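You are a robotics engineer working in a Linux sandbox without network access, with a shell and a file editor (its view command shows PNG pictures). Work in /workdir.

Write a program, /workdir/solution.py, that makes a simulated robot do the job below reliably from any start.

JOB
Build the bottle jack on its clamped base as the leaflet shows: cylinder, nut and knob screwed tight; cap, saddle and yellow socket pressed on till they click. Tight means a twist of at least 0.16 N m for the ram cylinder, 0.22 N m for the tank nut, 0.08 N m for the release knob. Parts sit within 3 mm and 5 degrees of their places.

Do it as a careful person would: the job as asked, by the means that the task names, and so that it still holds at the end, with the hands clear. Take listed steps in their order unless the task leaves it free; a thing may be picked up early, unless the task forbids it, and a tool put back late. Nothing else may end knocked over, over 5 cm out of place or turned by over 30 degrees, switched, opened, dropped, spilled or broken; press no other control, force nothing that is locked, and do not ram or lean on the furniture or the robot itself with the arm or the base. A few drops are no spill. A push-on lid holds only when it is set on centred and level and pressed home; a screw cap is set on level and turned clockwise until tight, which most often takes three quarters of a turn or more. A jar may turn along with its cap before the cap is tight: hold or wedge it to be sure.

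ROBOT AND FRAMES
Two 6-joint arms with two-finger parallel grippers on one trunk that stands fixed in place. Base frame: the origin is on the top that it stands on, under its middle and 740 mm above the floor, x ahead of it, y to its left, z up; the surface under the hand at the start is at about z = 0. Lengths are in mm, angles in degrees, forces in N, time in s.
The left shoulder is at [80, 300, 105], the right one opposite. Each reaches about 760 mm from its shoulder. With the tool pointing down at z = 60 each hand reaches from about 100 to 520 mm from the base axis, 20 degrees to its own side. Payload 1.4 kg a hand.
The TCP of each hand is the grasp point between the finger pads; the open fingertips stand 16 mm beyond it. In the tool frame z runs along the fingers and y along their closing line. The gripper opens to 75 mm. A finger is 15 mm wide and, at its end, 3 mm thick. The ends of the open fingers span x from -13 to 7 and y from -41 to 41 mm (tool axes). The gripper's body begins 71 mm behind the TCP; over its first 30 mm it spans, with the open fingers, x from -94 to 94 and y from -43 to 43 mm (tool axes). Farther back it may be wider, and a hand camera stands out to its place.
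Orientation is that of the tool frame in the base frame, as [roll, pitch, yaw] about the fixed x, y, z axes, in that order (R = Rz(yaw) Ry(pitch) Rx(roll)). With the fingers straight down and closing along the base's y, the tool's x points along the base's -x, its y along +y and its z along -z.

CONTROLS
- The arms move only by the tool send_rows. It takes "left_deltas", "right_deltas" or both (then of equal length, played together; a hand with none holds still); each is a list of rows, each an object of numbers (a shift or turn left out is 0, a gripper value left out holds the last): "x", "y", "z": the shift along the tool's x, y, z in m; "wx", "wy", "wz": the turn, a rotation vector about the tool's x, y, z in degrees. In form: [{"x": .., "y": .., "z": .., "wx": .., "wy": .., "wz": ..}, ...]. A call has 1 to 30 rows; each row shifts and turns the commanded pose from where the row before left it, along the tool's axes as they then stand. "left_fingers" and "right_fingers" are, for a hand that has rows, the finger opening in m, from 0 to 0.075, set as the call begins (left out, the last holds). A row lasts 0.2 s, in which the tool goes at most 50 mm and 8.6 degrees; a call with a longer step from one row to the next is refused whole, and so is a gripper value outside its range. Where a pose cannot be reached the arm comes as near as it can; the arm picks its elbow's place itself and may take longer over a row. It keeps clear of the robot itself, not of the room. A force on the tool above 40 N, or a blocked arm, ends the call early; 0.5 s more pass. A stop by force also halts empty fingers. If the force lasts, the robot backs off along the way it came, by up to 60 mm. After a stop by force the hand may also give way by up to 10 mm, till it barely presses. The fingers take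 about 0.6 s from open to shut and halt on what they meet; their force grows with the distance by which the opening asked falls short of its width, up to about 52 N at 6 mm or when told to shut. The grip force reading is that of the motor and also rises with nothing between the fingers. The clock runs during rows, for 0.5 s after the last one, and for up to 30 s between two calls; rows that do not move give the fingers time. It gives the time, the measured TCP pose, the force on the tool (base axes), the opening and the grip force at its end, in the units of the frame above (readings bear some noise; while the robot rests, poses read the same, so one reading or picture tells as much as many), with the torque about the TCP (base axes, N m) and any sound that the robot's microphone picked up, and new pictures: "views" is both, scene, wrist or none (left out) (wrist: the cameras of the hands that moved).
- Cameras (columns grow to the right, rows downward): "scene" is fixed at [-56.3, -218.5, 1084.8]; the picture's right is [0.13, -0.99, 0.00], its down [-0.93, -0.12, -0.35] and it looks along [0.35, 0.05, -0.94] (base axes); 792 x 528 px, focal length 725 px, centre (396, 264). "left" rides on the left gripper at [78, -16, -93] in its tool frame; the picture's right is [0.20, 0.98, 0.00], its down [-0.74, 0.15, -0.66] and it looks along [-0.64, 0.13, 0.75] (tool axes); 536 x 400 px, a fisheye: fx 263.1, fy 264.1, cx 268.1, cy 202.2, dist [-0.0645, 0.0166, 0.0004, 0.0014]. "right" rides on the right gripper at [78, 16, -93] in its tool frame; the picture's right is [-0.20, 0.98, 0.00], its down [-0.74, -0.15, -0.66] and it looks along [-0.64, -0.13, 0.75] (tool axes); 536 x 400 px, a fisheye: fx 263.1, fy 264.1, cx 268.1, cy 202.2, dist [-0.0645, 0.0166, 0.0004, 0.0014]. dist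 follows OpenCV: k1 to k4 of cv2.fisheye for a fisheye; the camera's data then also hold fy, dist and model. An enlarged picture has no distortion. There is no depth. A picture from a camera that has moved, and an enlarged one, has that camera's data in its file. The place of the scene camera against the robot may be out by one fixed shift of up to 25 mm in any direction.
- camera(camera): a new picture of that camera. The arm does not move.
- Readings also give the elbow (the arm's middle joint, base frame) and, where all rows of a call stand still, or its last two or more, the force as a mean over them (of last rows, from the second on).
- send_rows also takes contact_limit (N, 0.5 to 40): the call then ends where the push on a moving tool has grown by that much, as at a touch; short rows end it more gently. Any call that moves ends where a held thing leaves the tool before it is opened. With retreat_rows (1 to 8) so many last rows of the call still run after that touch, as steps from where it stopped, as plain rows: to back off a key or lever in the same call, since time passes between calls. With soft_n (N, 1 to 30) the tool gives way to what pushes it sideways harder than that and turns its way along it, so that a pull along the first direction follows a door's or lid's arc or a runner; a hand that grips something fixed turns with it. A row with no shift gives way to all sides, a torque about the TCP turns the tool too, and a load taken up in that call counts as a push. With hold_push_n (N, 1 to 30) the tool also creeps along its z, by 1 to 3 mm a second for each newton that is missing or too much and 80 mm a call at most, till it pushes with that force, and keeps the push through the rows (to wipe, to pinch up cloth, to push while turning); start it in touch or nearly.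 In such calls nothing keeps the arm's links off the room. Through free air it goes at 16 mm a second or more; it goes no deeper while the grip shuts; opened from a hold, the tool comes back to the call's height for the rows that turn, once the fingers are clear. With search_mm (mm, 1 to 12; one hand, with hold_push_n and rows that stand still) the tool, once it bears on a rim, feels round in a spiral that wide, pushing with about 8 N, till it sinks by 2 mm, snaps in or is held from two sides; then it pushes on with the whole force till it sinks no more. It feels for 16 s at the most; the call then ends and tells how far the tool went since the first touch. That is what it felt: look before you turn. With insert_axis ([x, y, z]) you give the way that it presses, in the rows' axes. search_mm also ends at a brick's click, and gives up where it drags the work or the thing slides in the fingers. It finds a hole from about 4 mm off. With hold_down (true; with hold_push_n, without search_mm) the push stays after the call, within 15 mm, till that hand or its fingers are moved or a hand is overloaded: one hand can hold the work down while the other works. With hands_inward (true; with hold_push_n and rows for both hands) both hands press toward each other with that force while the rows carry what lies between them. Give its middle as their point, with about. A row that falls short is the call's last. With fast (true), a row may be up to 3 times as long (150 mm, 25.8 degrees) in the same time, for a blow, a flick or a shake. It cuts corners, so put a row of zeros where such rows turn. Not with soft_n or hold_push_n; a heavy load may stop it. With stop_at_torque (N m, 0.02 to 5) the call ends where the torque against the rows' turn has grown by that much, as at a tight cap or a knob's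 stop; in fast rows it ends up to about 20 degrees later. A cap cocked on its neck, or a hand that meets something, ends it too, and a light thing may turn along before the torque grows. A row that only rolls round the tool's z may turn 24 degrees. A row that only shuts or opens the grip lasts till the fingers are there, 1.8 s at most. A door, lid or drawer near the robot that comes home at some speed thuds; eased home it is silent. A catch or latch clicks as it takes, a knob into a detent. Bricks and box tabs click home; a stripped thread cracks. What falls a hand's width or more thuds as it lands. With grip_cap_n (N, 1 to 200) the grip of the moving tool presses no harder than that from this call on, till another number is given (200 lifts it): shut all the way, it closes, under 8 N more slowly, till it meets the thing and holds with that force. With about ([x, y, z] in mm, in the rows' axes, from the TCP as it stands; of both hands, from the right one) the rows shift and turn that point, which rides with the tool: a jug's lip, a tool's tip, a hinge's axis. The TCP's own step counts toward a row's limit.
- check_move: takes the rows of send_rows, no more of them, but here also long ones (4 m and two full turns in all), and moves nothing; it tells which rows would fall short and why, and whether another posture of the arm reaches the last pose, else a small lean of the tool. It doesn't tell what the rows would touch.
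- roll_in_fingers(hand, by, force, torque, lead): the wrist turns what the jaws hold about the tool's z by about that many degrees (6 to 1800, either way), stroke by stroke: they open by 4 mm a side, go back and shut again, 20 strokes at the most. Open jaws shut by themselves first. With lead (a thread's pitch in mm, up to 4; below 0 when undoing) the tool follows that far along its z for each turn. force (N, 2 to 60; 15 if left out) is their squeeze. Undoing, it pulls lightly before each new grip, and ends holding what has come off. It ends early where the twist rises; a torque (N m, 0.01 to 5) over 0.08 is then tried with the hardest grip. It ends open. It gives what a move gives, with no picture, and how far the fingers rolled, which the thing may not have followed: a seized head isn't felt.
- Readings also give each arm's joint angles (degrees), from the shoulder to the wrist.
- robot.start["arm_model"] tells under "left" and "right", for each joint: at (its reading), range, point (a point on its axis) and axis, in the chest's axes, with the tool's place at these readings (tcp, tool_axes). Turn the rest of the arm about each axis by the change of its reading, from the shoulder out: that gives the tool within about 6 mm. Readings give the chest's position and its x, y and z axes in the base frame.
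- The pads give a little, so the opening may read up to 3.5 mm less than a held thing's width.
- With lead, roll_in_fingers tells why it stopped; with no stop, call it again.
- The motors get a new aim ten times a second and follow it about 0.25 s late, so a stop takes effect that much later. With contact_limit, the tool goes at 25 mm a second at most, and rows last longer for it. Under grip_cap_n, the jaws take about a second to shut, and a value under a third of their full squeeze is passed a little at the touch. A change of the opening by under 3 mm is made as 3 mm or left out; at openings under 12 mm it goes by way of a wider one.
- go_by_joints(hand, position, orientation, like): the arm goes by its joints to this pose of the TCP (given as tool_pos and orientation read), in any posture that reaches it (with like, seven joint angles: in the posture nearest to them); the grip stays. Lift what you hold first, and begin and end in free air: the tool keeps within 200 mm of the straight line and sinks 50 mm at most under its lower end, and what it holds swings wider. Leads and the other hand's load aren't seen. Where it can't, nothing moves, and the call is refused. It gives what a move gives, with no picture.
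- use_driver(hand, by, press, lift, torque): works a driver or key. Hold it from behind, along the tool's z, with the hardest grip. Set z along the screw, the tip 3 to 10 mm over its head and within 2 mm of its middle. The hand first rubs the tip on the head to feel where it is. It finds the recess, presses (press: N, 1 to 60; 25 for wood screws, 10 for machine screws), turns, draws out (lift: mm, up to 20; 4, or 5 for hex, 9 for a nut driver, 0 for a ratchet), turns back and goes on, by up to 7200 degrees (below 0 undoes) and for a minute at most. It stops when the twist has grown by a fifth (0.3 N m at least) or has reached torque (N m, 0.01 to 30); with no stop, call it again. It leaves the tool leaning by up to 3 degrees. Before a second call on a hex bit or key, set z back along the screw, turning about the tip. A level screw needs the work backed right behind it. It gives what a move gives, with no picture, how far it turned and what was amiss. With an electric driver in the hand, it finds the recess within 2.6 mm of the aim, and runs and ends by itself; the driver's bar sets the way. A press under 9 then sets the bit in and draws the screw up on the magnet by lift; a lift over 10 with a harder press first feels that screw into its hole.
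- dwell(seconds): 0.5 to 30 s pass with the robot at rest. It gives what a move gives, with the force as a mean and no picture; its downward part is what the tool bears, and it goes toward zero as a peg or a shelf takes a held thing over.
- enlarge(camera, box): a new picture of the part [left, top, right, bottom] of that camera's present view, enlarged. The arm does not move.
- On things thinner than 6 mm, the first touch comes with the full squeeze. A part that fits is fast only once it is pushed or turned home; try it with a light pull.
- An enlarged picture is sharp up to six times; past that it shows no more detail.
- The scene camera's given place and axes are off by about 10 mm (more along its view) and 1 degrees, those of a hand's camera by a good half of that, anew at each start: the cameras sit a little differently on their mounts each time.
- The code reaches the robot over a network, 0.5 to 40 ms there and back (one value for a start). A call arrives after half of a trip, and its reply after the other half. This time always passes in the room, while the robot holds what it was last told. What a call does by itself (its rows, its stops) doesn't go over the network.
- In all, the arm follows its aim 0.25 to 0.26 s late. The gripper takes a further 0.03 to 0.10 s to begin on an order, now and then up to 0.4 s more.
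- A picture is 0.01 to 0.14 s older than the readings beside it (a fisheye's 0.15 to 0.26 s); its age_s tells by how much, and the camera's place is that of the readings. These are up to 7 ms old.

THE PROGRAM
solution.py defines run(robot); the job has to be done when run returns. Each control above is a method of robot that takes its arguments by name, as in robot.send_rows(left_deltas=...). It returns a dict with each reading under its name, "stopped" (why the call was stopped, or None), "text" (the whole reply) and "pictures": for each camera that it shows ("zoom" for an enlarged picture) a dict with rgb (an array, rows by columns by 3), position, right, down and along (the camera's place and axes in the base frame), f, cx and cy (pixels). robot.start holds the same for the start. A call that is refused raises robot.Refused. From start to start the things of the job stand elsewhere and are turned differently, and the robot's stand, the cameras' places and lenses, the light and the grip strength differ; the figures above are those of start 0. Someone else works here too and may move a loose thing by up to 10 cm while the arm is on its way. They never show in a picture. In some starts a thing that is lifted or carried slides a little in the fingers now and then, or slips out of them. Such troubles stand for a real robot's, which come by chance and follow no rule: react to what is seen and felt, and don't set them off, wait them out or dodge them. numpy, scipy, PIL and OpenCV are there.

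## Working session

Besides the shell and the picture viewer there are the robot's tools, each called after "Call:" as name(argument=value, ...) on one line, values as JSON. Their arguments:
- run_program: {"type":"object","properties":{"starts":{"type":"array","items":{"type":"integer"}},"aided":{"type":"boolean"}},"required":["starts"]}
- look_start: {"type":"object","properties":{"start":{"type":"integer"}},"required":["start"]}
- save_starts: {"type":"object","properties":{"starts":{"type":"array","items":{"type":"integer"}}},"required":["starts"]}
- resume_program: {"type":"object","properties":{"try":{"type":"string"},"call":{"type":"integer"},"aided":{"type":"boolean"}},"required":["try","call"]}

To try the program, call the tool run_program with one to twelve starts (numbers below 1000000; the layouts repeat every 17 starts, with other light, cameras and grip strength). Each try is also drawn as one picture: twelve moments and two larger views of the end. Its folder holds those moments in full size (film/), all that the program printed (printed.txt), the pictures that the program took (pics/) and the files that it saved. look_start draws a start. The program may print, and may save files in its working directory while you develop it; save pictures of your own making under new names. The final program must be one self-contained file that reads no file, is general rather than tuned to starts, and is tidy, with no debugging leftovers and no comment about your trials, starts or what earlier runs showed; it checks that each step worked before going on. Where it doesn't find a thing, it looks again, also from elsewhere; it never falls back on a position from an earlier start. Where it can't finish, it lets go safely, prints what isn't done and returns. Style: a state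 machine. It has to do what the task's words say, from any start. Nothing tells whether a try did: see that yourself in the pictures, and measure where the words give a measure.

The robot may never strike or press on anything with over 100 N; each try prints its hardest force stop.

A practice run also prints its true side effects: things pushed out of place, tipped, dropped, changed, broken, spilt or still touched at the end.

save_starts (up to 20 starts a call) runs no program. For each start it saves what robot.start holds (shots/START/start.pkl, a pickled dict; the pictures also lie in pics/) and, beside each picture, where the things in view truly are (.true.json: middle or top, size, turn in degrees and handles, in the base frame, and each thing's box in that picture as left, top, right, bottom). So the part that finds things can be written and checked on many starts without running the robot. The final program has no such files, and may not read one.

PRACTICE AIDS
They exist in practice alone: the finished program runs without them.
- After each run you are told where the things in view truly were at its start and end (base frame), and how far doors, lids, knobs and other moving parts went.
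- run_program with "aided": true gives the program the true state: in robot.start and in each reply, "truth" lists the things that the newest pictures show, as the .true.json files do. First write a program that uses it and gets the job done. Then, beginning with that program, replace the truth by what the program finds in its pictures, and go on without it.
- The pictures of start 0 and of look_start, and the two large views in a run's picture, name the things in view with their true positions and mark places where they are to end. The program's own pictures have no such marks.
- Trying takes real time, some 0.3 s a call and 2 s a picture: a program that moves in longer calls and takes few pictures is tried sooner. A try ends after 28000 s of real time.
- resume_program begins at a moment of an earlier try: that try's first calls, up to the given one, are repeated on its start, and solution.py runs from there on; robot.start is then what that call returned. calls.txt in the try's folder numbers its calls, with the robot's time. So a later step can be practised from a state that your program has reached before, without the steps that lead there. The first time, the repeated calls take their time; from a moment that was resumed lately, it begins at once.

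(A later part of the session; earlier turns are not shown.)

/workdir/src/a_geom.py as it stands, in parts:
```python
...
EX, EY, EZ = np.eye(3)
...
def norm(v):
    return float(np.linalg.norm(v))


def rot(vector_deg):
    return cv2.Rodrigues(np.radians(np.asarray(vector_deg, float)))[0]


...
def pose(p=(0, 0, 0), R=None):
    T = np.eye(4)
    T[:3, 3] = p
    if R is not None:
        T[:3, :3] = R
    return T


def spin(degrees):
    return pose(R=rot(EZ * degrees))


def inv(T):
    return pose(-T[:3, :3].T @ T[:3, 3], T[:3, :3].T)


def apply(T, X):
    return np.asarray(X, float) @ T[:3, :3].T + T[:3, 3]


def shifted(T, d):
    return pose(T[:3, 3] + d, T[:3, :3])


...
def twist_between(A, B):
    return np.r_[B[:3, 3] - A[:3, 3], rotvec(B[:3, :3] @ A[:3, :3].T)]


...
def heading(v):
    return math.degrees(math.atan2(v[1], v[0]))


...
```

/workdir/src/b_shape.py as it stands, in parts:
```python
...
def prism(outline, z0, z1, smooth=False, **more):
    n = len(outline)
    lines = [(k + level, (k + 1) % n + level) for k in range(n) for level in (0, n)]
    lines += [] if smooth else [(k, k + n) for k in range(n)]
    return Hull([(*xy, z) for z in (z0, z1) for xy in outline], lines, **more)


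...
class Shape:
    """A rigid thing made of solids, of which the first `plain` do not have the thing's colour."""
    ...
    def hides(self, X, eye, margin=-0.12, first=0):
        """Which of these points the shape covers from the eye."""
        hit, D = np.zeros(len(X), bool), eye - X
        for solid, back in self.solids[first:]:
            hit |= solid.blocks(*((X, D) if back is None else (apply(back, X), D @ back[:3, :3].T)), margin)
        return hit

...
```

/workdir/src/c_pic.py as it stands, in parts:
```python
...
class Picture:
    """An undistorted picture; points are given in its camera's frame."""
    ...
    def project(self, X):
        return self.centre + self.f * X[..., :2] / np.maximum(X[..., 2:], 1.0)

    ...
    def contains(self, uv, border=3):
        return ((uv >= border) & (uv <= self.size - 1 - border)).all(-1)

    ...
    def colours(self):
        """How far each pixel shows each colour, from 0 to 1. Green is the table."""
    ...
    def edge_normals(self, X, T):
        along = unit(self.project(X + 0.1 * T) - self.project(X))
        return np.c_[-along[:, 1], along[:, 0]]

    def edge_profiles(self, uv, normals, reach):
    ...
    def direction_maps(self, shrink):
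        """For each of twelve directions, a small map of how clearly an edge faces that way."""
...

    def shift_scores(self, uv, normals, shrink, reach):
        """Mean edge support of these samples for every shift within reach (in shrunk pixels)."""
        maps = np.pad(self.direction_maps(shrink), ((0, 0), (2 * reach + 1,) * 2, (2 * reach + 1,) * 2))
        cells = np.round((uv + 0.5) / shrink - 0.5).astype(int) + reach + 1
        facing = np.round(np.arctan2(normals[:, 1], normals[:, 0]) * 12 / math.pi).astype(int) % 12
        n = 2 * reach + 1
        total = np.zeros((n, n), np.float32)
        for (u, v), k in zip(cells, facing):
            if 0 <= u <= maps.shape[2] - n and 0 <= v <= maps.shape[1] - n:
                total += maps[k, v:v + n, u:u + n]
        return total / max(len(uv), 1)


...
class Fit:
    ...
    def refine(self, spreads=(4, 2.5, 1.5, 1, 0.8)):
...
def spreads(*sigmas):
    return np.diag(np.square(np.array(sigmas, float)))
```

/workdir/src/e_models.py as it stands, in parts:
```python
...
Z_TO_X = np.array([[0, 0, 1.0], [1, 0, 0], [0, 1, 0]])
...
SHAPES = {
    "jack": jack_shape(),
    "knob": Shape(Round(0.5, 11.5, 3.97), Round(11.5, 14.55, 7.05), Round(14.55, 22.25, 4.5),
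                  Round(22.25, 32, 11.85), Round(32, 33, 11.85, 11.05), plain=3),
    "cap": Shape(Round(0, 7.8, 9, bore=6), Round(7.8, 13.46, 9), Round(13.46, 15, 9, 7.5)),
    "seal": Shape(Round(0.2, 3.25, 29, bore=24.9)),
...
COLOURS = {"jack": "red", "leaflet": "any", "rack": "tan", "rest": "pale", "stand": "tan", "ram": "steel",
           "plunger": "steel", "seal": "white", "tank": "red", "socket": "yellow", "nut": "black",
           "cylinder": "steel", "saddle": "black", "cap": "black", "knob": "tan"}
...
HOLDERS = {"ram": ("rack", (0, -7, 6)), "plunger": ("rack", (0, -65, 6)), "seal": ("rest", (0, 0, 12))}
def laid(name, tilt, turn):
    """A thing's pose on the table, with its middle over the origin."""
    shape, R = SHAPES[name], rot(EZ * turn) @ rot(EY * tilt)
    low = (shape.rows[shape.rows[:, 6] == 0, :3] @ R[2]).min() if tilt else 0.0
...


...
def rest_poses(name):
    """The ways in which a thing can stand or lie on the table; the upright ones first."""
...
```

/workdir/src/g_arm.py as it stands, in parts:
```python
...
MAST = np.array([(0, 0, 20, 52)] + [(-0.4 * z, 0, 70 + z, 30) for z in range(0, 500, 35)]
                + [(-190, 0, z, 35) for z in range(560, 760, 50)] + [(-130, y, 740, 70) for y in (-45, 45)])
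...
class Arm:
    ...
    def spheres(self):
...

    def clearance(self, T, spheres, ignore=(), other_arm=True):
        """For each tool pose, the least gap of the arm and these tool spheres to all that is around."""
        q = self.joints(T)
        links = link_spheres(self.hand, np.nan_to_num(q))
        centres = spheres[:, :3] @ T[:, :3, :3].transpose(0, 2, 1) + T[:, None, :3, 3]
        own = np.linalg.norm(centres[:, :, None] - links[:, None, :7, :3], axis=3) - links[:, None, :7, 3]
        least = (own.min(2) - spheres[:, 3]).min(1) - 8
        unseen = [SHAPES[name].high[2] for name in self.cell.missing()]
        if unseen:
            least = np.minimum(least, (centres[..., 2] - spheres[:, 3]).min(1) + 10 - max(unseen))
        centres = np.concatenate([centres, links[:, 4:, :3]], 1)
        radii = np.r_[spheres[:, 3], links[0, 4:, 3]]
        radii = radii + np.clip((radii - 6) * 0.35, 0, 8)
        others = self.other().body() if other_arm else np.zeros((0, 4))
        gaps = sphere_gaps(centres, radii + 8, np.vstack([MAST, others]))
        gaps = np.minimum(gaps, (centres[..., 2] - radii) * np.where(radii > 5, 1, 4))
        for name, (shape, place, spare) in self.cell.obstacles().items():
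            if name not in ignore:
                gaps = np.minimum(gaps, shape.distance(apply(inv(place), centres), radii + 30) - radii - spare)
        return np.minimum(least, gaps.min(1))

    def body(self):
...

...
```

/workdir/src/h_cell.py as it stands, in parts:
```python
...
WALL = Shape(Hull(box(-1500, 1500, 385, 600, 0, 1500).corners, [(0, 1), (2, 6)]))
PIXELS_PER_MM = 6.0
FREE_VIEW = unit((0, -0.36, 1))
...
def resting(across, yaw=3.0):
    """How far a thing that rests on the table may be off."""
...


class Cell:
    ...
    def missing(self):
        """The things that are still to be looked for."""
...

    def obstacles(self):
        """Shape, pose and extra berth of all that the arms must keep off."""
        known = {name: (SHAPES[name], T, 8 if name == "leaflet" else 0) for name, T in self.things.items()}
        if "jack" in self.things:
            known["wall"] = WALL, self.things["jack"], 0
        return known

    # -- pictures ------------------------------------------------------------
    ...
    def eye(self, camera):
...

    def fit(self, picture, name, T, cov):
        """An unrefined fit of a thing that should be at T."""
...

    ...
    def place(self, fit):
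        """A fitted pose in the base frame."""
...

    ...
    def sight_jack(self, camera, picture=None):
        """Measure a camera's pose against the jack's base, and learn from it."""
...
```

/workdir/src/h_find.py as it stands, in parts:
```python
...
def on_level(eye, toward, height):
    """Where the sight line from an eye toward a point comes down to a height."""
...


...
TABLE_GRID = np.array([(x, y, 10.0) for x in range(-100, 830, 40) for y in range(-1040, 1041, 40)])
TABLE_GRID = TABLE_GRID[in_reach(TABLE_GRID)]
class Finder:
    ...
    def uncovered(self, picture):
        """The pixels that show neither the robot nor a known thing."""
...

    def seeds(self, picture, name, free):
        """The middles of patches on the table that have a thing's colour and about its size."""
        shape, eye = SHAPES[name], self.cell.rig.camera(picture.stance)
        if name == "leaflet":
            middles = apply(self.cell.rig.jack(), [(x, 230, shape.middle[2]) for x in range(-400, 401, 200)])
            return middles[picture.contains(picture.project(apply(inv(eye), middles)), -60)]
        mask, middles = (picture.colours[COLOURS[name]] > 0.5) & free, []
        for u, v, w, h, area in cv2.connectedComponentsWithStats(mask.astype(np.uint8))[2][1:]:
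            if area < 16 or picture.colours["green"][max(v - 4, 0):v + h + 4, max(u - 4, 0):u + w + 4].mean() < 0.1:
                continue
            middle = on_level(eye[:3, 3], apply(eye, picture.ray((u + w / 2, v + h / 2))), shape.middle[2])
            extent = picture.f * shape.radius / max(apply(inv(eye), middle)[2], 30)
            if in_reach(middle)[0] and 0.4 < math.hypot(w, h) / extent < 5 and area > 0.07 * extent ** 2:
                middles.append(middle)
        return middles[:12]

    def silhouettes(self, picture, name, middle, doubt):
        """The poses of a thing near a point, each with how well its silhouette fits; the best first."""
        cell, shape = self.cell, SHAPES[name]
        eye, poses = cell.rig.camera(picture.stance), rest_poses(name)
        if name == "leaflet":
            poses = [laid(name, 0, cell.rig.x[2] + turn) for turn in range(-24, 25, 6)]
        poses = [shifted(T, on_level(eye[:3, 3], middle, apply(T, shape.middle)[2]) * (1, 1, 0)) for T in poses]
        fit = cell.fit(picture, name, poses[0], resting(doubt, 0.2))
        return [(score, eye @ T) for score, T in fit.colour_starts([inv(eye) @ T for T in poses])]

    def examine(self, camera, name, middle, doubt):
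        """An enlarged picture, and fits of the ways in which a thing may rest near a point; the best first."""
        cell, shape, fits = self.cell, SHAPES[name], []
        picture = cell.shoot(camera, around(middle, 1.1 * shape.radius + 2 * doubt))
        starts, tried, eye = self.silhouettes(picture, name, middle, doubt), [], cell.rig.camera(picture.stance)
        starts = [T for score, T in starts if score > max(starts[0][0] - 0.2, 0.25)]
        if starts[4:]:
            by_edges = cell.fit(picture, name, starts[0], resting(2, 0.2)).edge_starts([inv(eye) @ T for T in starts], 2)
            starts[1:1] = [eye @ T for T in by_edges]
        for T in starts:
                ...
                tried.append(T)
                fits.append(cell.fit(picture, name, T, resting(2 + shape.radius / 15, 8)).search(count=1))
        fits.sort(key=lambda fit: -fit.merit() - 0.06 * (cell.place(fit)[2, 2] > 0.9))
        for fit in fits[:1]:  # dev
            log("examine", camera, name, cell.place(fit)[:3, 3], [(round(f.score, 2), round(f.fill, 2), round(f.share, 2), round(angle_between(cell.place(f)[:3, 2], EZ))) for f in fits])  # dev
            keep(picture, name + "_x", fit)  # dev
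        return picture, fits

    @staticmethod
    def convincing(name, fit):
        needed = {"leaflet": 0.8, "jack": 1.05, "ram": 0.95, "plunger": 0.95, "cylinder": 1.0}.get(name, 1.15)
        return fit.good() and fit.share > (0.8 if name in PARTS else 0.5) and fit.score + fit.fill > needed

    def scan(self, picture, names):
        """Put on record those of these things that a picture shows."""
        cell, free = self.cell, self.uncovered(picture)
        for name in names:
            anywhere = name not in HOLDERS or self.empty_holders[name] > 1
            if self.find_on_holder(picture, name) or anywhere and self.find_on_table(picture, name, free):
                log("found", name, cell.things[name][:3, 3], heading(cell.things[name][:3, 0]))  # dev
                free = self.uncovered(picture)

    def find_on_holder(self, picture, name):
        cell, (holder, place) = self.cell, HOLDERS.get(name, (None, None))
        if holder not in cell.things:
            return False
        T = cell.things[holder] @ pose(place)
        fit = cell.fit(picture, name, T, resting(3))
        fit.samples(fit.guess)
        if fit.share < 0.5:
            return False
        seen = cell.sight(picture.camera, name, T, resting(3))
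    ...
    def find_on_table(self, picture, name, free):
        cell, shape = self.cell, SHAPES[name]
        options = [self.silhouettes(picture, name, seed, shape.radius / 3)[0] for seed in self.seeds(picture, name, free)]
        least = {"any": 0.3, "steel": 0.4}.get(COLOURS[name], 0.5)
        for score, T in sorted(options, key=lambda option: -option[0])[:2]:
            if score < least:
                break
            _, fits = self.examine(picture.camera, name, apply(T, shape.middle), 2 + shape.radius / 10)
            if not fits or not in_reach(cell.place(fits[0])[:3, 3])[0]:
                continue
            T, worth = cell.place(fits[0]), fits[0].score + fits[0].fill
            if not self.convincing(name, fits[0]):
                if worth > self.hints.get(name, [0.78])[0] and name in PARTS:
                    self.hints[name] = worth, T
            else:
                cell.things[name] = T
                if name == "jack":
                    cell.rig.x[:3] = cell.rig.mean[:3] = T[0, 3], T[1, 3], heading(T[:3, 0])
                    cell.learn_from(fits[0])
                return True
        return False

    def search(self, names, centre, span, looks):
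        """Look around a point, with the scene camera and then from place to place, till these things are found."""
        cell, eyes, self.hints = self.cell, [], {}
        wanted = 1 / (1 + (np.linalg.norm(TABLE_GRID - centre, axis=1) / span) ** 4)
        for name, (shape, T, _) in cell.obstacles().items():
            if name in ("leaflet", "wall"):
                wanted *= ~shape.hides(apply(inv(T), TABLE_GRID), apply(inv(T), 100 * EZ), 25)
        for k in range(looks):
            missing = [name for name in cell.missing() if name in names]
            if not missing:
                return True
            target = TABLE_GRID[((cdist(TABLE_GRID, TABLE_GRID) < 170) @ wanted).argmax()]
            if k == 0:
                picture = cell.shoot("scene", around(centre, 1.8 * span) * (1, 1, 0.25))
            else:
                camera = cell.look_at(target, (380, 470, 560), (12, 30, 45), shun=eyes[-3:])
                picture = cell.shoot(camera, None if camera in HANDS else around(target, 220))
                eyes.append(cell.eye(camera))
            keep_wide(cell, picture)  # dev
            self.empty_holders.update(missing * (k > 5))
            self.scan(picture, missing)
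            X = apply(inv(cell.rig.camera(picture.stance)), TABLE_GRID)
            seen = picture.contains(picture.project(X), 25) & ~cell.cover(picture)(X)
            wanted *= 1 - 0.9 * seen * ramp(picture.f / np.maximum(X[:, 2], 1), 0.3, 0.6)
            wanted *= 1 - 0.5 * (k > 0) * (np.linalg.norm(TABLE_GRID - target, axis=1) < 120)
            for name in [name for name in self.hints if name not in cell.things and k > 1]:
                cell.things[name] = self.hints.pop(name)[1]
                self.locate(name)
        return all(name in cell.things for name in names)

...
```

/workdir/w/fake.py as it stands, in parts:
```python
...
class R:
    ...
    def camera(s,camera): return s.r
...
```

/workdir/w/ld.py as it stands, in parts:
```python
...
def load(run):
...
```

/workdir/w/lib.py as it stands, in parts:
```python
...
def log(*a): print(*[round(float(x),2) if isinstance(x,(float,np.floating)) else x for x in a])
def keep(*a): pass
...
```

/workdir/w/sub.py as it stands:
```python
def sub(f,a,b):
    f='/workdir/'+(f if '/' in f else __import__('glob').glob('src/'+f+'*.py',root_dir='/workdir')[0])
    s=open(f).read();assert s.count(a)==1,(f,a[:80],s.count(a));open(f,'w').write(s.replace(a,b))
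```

View /workdir/w/t.png

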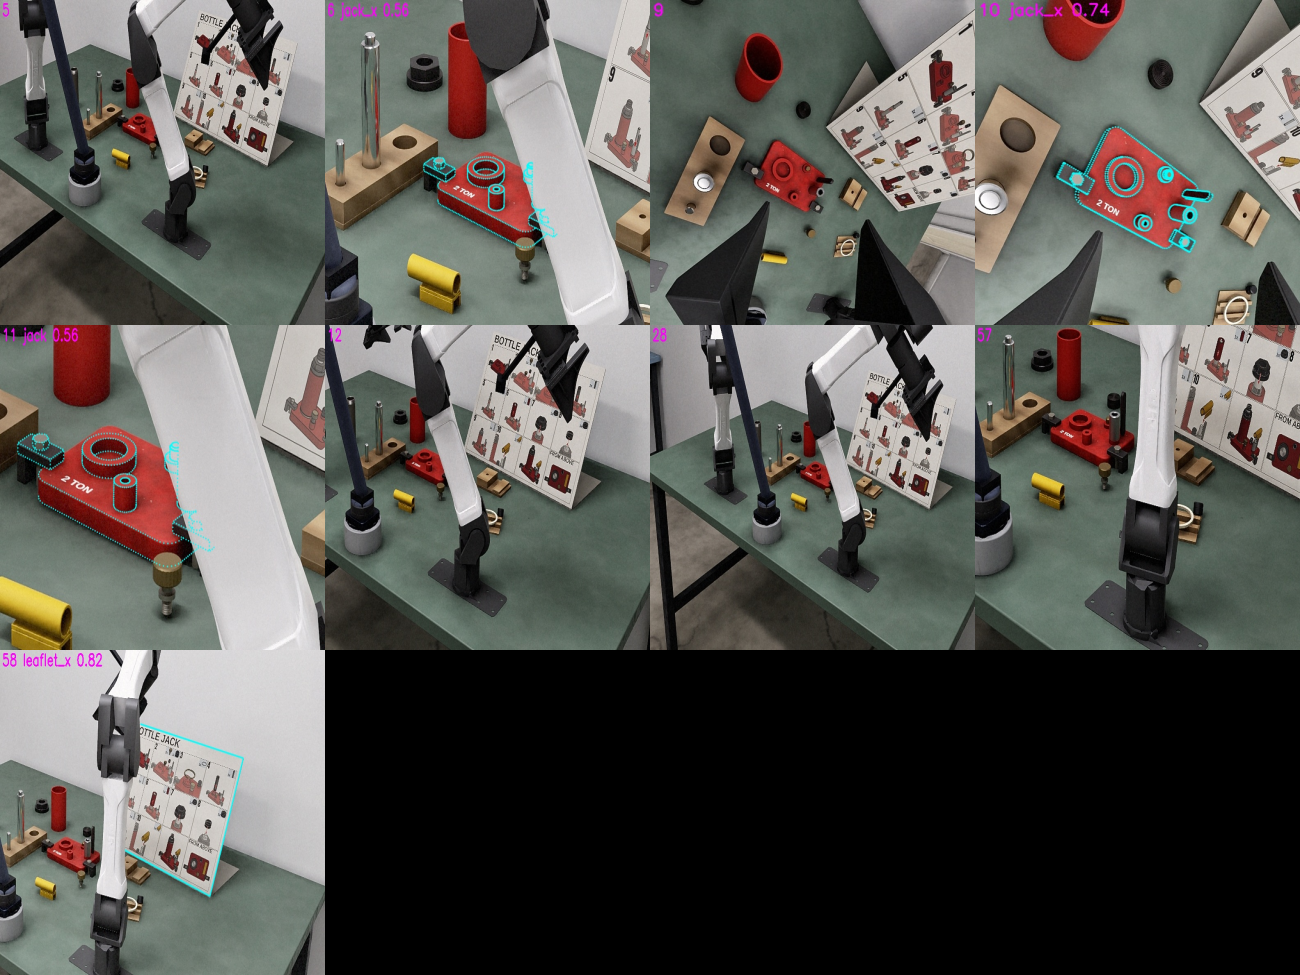

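```bash
cd /workdir/w; python3 - <<'E'
from sub import sub
sub('c_','''        return np.c_[-along[:, 1], along[:, 0]]
''','''        return along[..., ::-1] * (-1, 1)
''')
sub('c_','''    def shift_scores(self, uv, normals, shrink, reach):
        """Mean edge support of these samples for every shift within reach (in shrunk pixels)."""
        maps = np.pad(self.direction_maps(shrink), ((0, 0), (2 * reach + 1,) * 2, (2 * reach + 1,) * 2))
        cells = np.round((uv + 0.5) / shrink - 0.5).astype(int) + reach + 1
        facing = np.round(np.arctan2(normals[:, 1], normals[:, 0]) * 12 / math.pi).astype(int) % 12
        n = 2 * reach + 1
        total = np.zeros((n, n), np.float32)
        for (u, v), k in zip(cells, facing):
            if 0 <= u <= maps.shape[2] - n and 0 <= v <= maps.shape[1] - n:
                total += maps[k, v:v + n, u:u + n]
        return total / max(len(uv), 1)
''','''    @staticmethod
    def map_cells(uv, normals, shrink):
        """Direction, row and column of these samples in the direction maps."""
        cells = np.round((uv + 0.5) / shrink - 0.5).astype(int)
        facing = np.round(np.arctan2(normals[..., 1], normals[..., 0]) * 12 / math.pi).astype(int) % 12
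        return facing, cells[..., 1], cells[..., 0]

    def shift_scores(self, uv, normals, shrink, reach):
        """Mean edge support of these samples for every shift within reach (in shrunk pixels)."""
        n = 2 * reach + 1
        maps, total = np.pad(self.direction_maps(shrink), ((0, 0), (n, n), (n, n))), np.zeros((n, n), np.float32)
        for k, v, u in zip(*self.map_cells(uv + shrink * (reach + 1), normals, shrink)):
            if 0 <= u <= maps.shape[2] - n and 0 <= v <= maps.shape[1] - n:
                total += maps[k, v:v + n, u:u + n]
        return total / max(len(uv), 1)
''')
sub('h_f','''        if name == "leaflet":
            middles = apply(self.cell.rig.jack(), [(x, 230, shape.middle[2]) for x in range(-400, 401, 200)])
            return middles[picture.contains(picture.project(apply(inv(eye), middles)), -60)]
''','')
sub('h_f','''        eye, poses = cell.rig.camera(picture.stance), rest_poses(name)
        if name == "leaflet":
            poses = [laid(name, 0, cell.rig.x[2] + turn) for turn in range(-24, 25, 6)]
        poses = [shifted(T, on_level(eye[:3, 3], middle, apply(T, shape.middle)[2]) * (1, 1, 0)) for T in poses]
''','''        eye = cell.rig.camera(picture.stance)
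        poses = [shifted(T, on_level(eye[:3, 3], middle, apply(T, shape.middle)[2]) * (1, 1, 0)) for T in rest_poses(name)]
''')
sub('h_f','{"leaflet": 0.8, "jack": 1.05,','{"jack": 1.0,')
sub('h_f','''        least = {"any": 0.3, "steel": 0.4}.get(COLOURS[name], 0.5)
''','''        least = 0.4 if COLOURS[name] == "steel" else 0.5
''')
sub('h_f','''            anywhere = name not in HOLDERS or self.empty_holders[name] > 1
            if self.find_on_holder(picture, name) or anywhere and self.find_on_table(picture, name, free):
                log("found", name, cell.things[name][:3, 3], heading(cell.things[name][:3, 0]))  # dev
                free = self.uncovered(picture)
''','''            if name == "leaflet":
                self.find_leaflet(picture, free)
            elif not self.find_on_holder(picture, name) and (name not in HOLDERS or self.empty_holders[name] > 1):
                self.find_on_table(picture, name, free)
            if name in cell.things:
                log("found", name, cell.things[name][:3, 3], heading(cell.things[name][:3, 0]))  # dev
                free = self.uncovered(picture)

    def find_leaflet(self, picture, free):
        """Try the leaflet's rim at every place between jack and wall; no table may show within it."""
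        cell, shape, jack, options = self.cell, SHAPES["leaflet"], self.cell.rig.jack(), []
        view, rim = inv(cell.rig.camera(picture.stance)) @ jack, shape.rows[::7]
        places = np.array([(x, y, 0) for x in range(-520, 521, 8) for y in range(140, 340, 8)])
        shrink = int(np.clip(6 * picture.f / norm(apply(view, (0, 240, 130))), 2, 8))
        maps, table = picture.direction_maps(shrink), picture.colours["green"] * free
        for turn in range(-15, 16, 3):
            X, inner = (apply(view, apply(spin(turn), points) + places[:, None])
                        for points in (rim[:, :3], 0.9 * rim[:, :3] + 0.1 * rim[:, :3].mean(0)))
            seen = picture.contains(picture.project(X), 9)
            uv, within = (np.clip(picture.project(Y), 0, picture.size - 10).astype(int) for Y in (X, inner))
            seen &= free[uv[..., 1], uv[..., 0]]
            support = maps[picture.map_cells(uv, picture.edge_normals(X, rim[:, 3:6] @ (view @ spin(turn))[:3, :3].T), shrink)]
            scores = (seen * (support - 0.04 - 0.5 * table[within[..., 1], within[..., 0]])).mean(1)
            options.append((scores.max(), jack @ pose(places[scores.argmax()]) @ spin(turn)))
        fits = [cell.fit(picture, "leaflet", T, resting(8, 2)).refine((8, 6, 4, 2.5, 1.5, 1))
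                for _, T in sorted(options, key=lambda option: -option[0])[:4]]
        best = max(fits, key=lambda fit: fit.score * fit.share)
        log("leaflet", best.score, best.share, max(o[0] for o in options), cell.place(best)[:3, 3])  # dev
        keep(picture, "leaflet", best)  # dev
        if best.score > 0.55 and best.share > 0.5:
            cell.things["leaflet"] = cell.place(best)
''')
sub('h_c','''PIXELS_PER_MM = 6.0''','''LEAFLET_ROOM = Shape(prism([(90, 0), (600, 0), (600, 270), (235, 270)], -1500, 1500, frame=pose(R=Z_TO_X)))
PIXELS_PER_MM = 6.0''')
sub('h_c','''            known["wall"] = WALL, self.things["jack"], 0
''','''            known["wall"] = WALL, self.things["jack"], 0
            known.setdefault("leaflet", (LEAFLET_ROOM, self.things["jack"], 0))
''')
sub('h_c','''    def obstacles(self):''','''    def unknown_height(self):
        """The height up to which things may stand that have not been found."""
        return max([0] + [SHAPES[name].high[2] for name in self.missing() if name not in self.obstacles()])

    def obstacles(self):''')
sub('g_','''        unseen = [SHAPES[name].high[2] for name in self.cell.missing()]
        if unseen:
            least = np.minimum(least, (centres[..., 2] - spheres[:, 3]).min(1) + 10 - max(unseen))
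''','''        if self.cell.unknown_height():
            least = np.minimum(least, (centres[..., 2] - spheres[:, 3]).min(1) + 10 - self.cell.unknown_height())
''')
sub('h_f','''            if name in ("leaflet", "wall"):
''','''            if shape in (SHAPES["leaflet"], WALL):
''')
sub('h_f','''        for name, (shape, T, _) in cell.obstacles().items():
            if shape in (SHAPES["leaflet"], WALL):
                wanted *= ~shape.hides(apply(inv(T), TABLE_GRID), apply(inv(T), 100 * EZ), 25)
        for k in range(looks):
''','''        for k in range(looks):
            for shape, T, _ in cell.obstacles().values():
                if shape in (SHAPES["leaflet"], WALL):
                    wanted *= ~shape.hides(apply(inv(T), TABLE_GRID), apply(inv(T), 100 * EZ), 25)
''')
E
cat > a9.py <<'E'
from lib import *
import json,lib
for s in range(17):
    class R: start=pickle.load(open(f'/workdir/shots/{s}/start.pkl','rb'))
    c=Cell(R);F=Finder(c)
    tr={t['name']:t for k in('scene','left','right') for t in json.load(open(f'../shots/{s}/pics/000_{k}.true.json'))['things']}
    t=tr['valve stand'];J=pose((*t['centre'][:2],0),rot(EZ*t['yaw']))@pose((-236,-56,0))
    c.rig.x[:3]=c.rig.mean[:3]=J[0,3],J[1,3],t['yaw'];c.rig.cov[:3,:3]=spreads(10,10,1);c.things['jack']=J
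    p=Picture(R.start['pictures']['scene']);p.camera,p.stance='scene',None;p.robot=np.vstack([MAST]+[a.body() for a in c.arms.values()])
    c.sight_jack('scene',p);t0=time.time()
    F.find_leaflet(p,F.uncovered(p))
    L=tr['leaflet']
    print(s,round(time.time()-t0,1),None if 'leaflet' not in c.things else twist_between(inv(J)@pose((*L['centre'][:2],0),rot(EZ*L['yaw'])),inv(c.rig.jack())@c.things['leaflet']).round())
E
python3 a9.py | grep -v '^jack'
```

```text
leaflet 0.93 0.88 0.53 [ 576.8  -394.84    8.55]
0 1.1 [ 0. -7.  9. -1. -0. -0.]
leaflet 0.88 0.47 0.21 [ 468.25 -219.15   11.37]
1 0.9 None
leaflet 0.86 0.81 0.4 [ 579.38 -452.76   23.99]
2 1.0 [ 17. -28.  24.   0.  -1.  -1.]
leaflet 0.82 0.83 0.42 [ 617.24 -442.54   18.16]
3 0.9 [38.  3. 18.  0. -2. -2.]
leaflet 0.61 0.7 0.28 [ 631.14 -208.99   -7.67]
4 1.0 [ 2.  1. -8. -0.  0. -1.]
leaflet 0.94 0.94 0.43 [ 654.56 -202.21   29.95]
5 1.1 [ 0. -6. 30.  1.  1.  1.]
leaflet 0.75 0.76 0.31 [ 678.25 -117.07  -53.79]
6 1.0 [-56.  88. -54.  -1.   3.   6.]
leaflet 0.92 0.83 0.42 [ 531.77 -242.12   11.51]
7 1.3 [  7. -12.  12.  -0.  -1.  -0.]
leaflet 0.98 0.61 0.35 [ 581.47 -294.41    1.6 ]
8 1.5 [-2. -2.  2. -0.  0.  0.]
leaflet 0.88 0.86 0.45 [ 567.88 -214.8    11.53]
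9 1.1 [  8. -14.  12.  -1.  -1.  -0.]
leaflet 0.89 0.72 0.36 [632.43 -75.48   7.02]
10 1.1 [ -6. -12.   7.  -0.   1.   0.]
leaflet 0.97 0.89 0.49 [ 625.15 -277.94    4.62]
11 1.1 [-1. -4.  5. -0. -0.  0.]
leaflet 0.85 0.77 0.36 [ 558.89 -390.52   21.47]
12 0.9 [-10. -34.  21.  -0.   0.   0.]
leaflet 0.94 0.79 0.43 [ 568.15 -317.75   19.9 ]
13 1.0 [  6. -24.  20.  -1.  -0.  -0.]
leaflet 0.95 0.89 0.5 [ 590.19 -229.62    7.16]
14 1.0 [ 1. -5.  7. -1. -1.  0.]
leaflet 0.8 0.77 0.32 [ 607.82 -384.89   -5.44]
15 0.9 [ 5.  1. -5.  0. -0. -1.]
leaflet 0.93 0.75 0.42 [ 572.66 -575.27    9.77]
16 0.9 [ 8. -9. 10. -0. -1. -0.]
```

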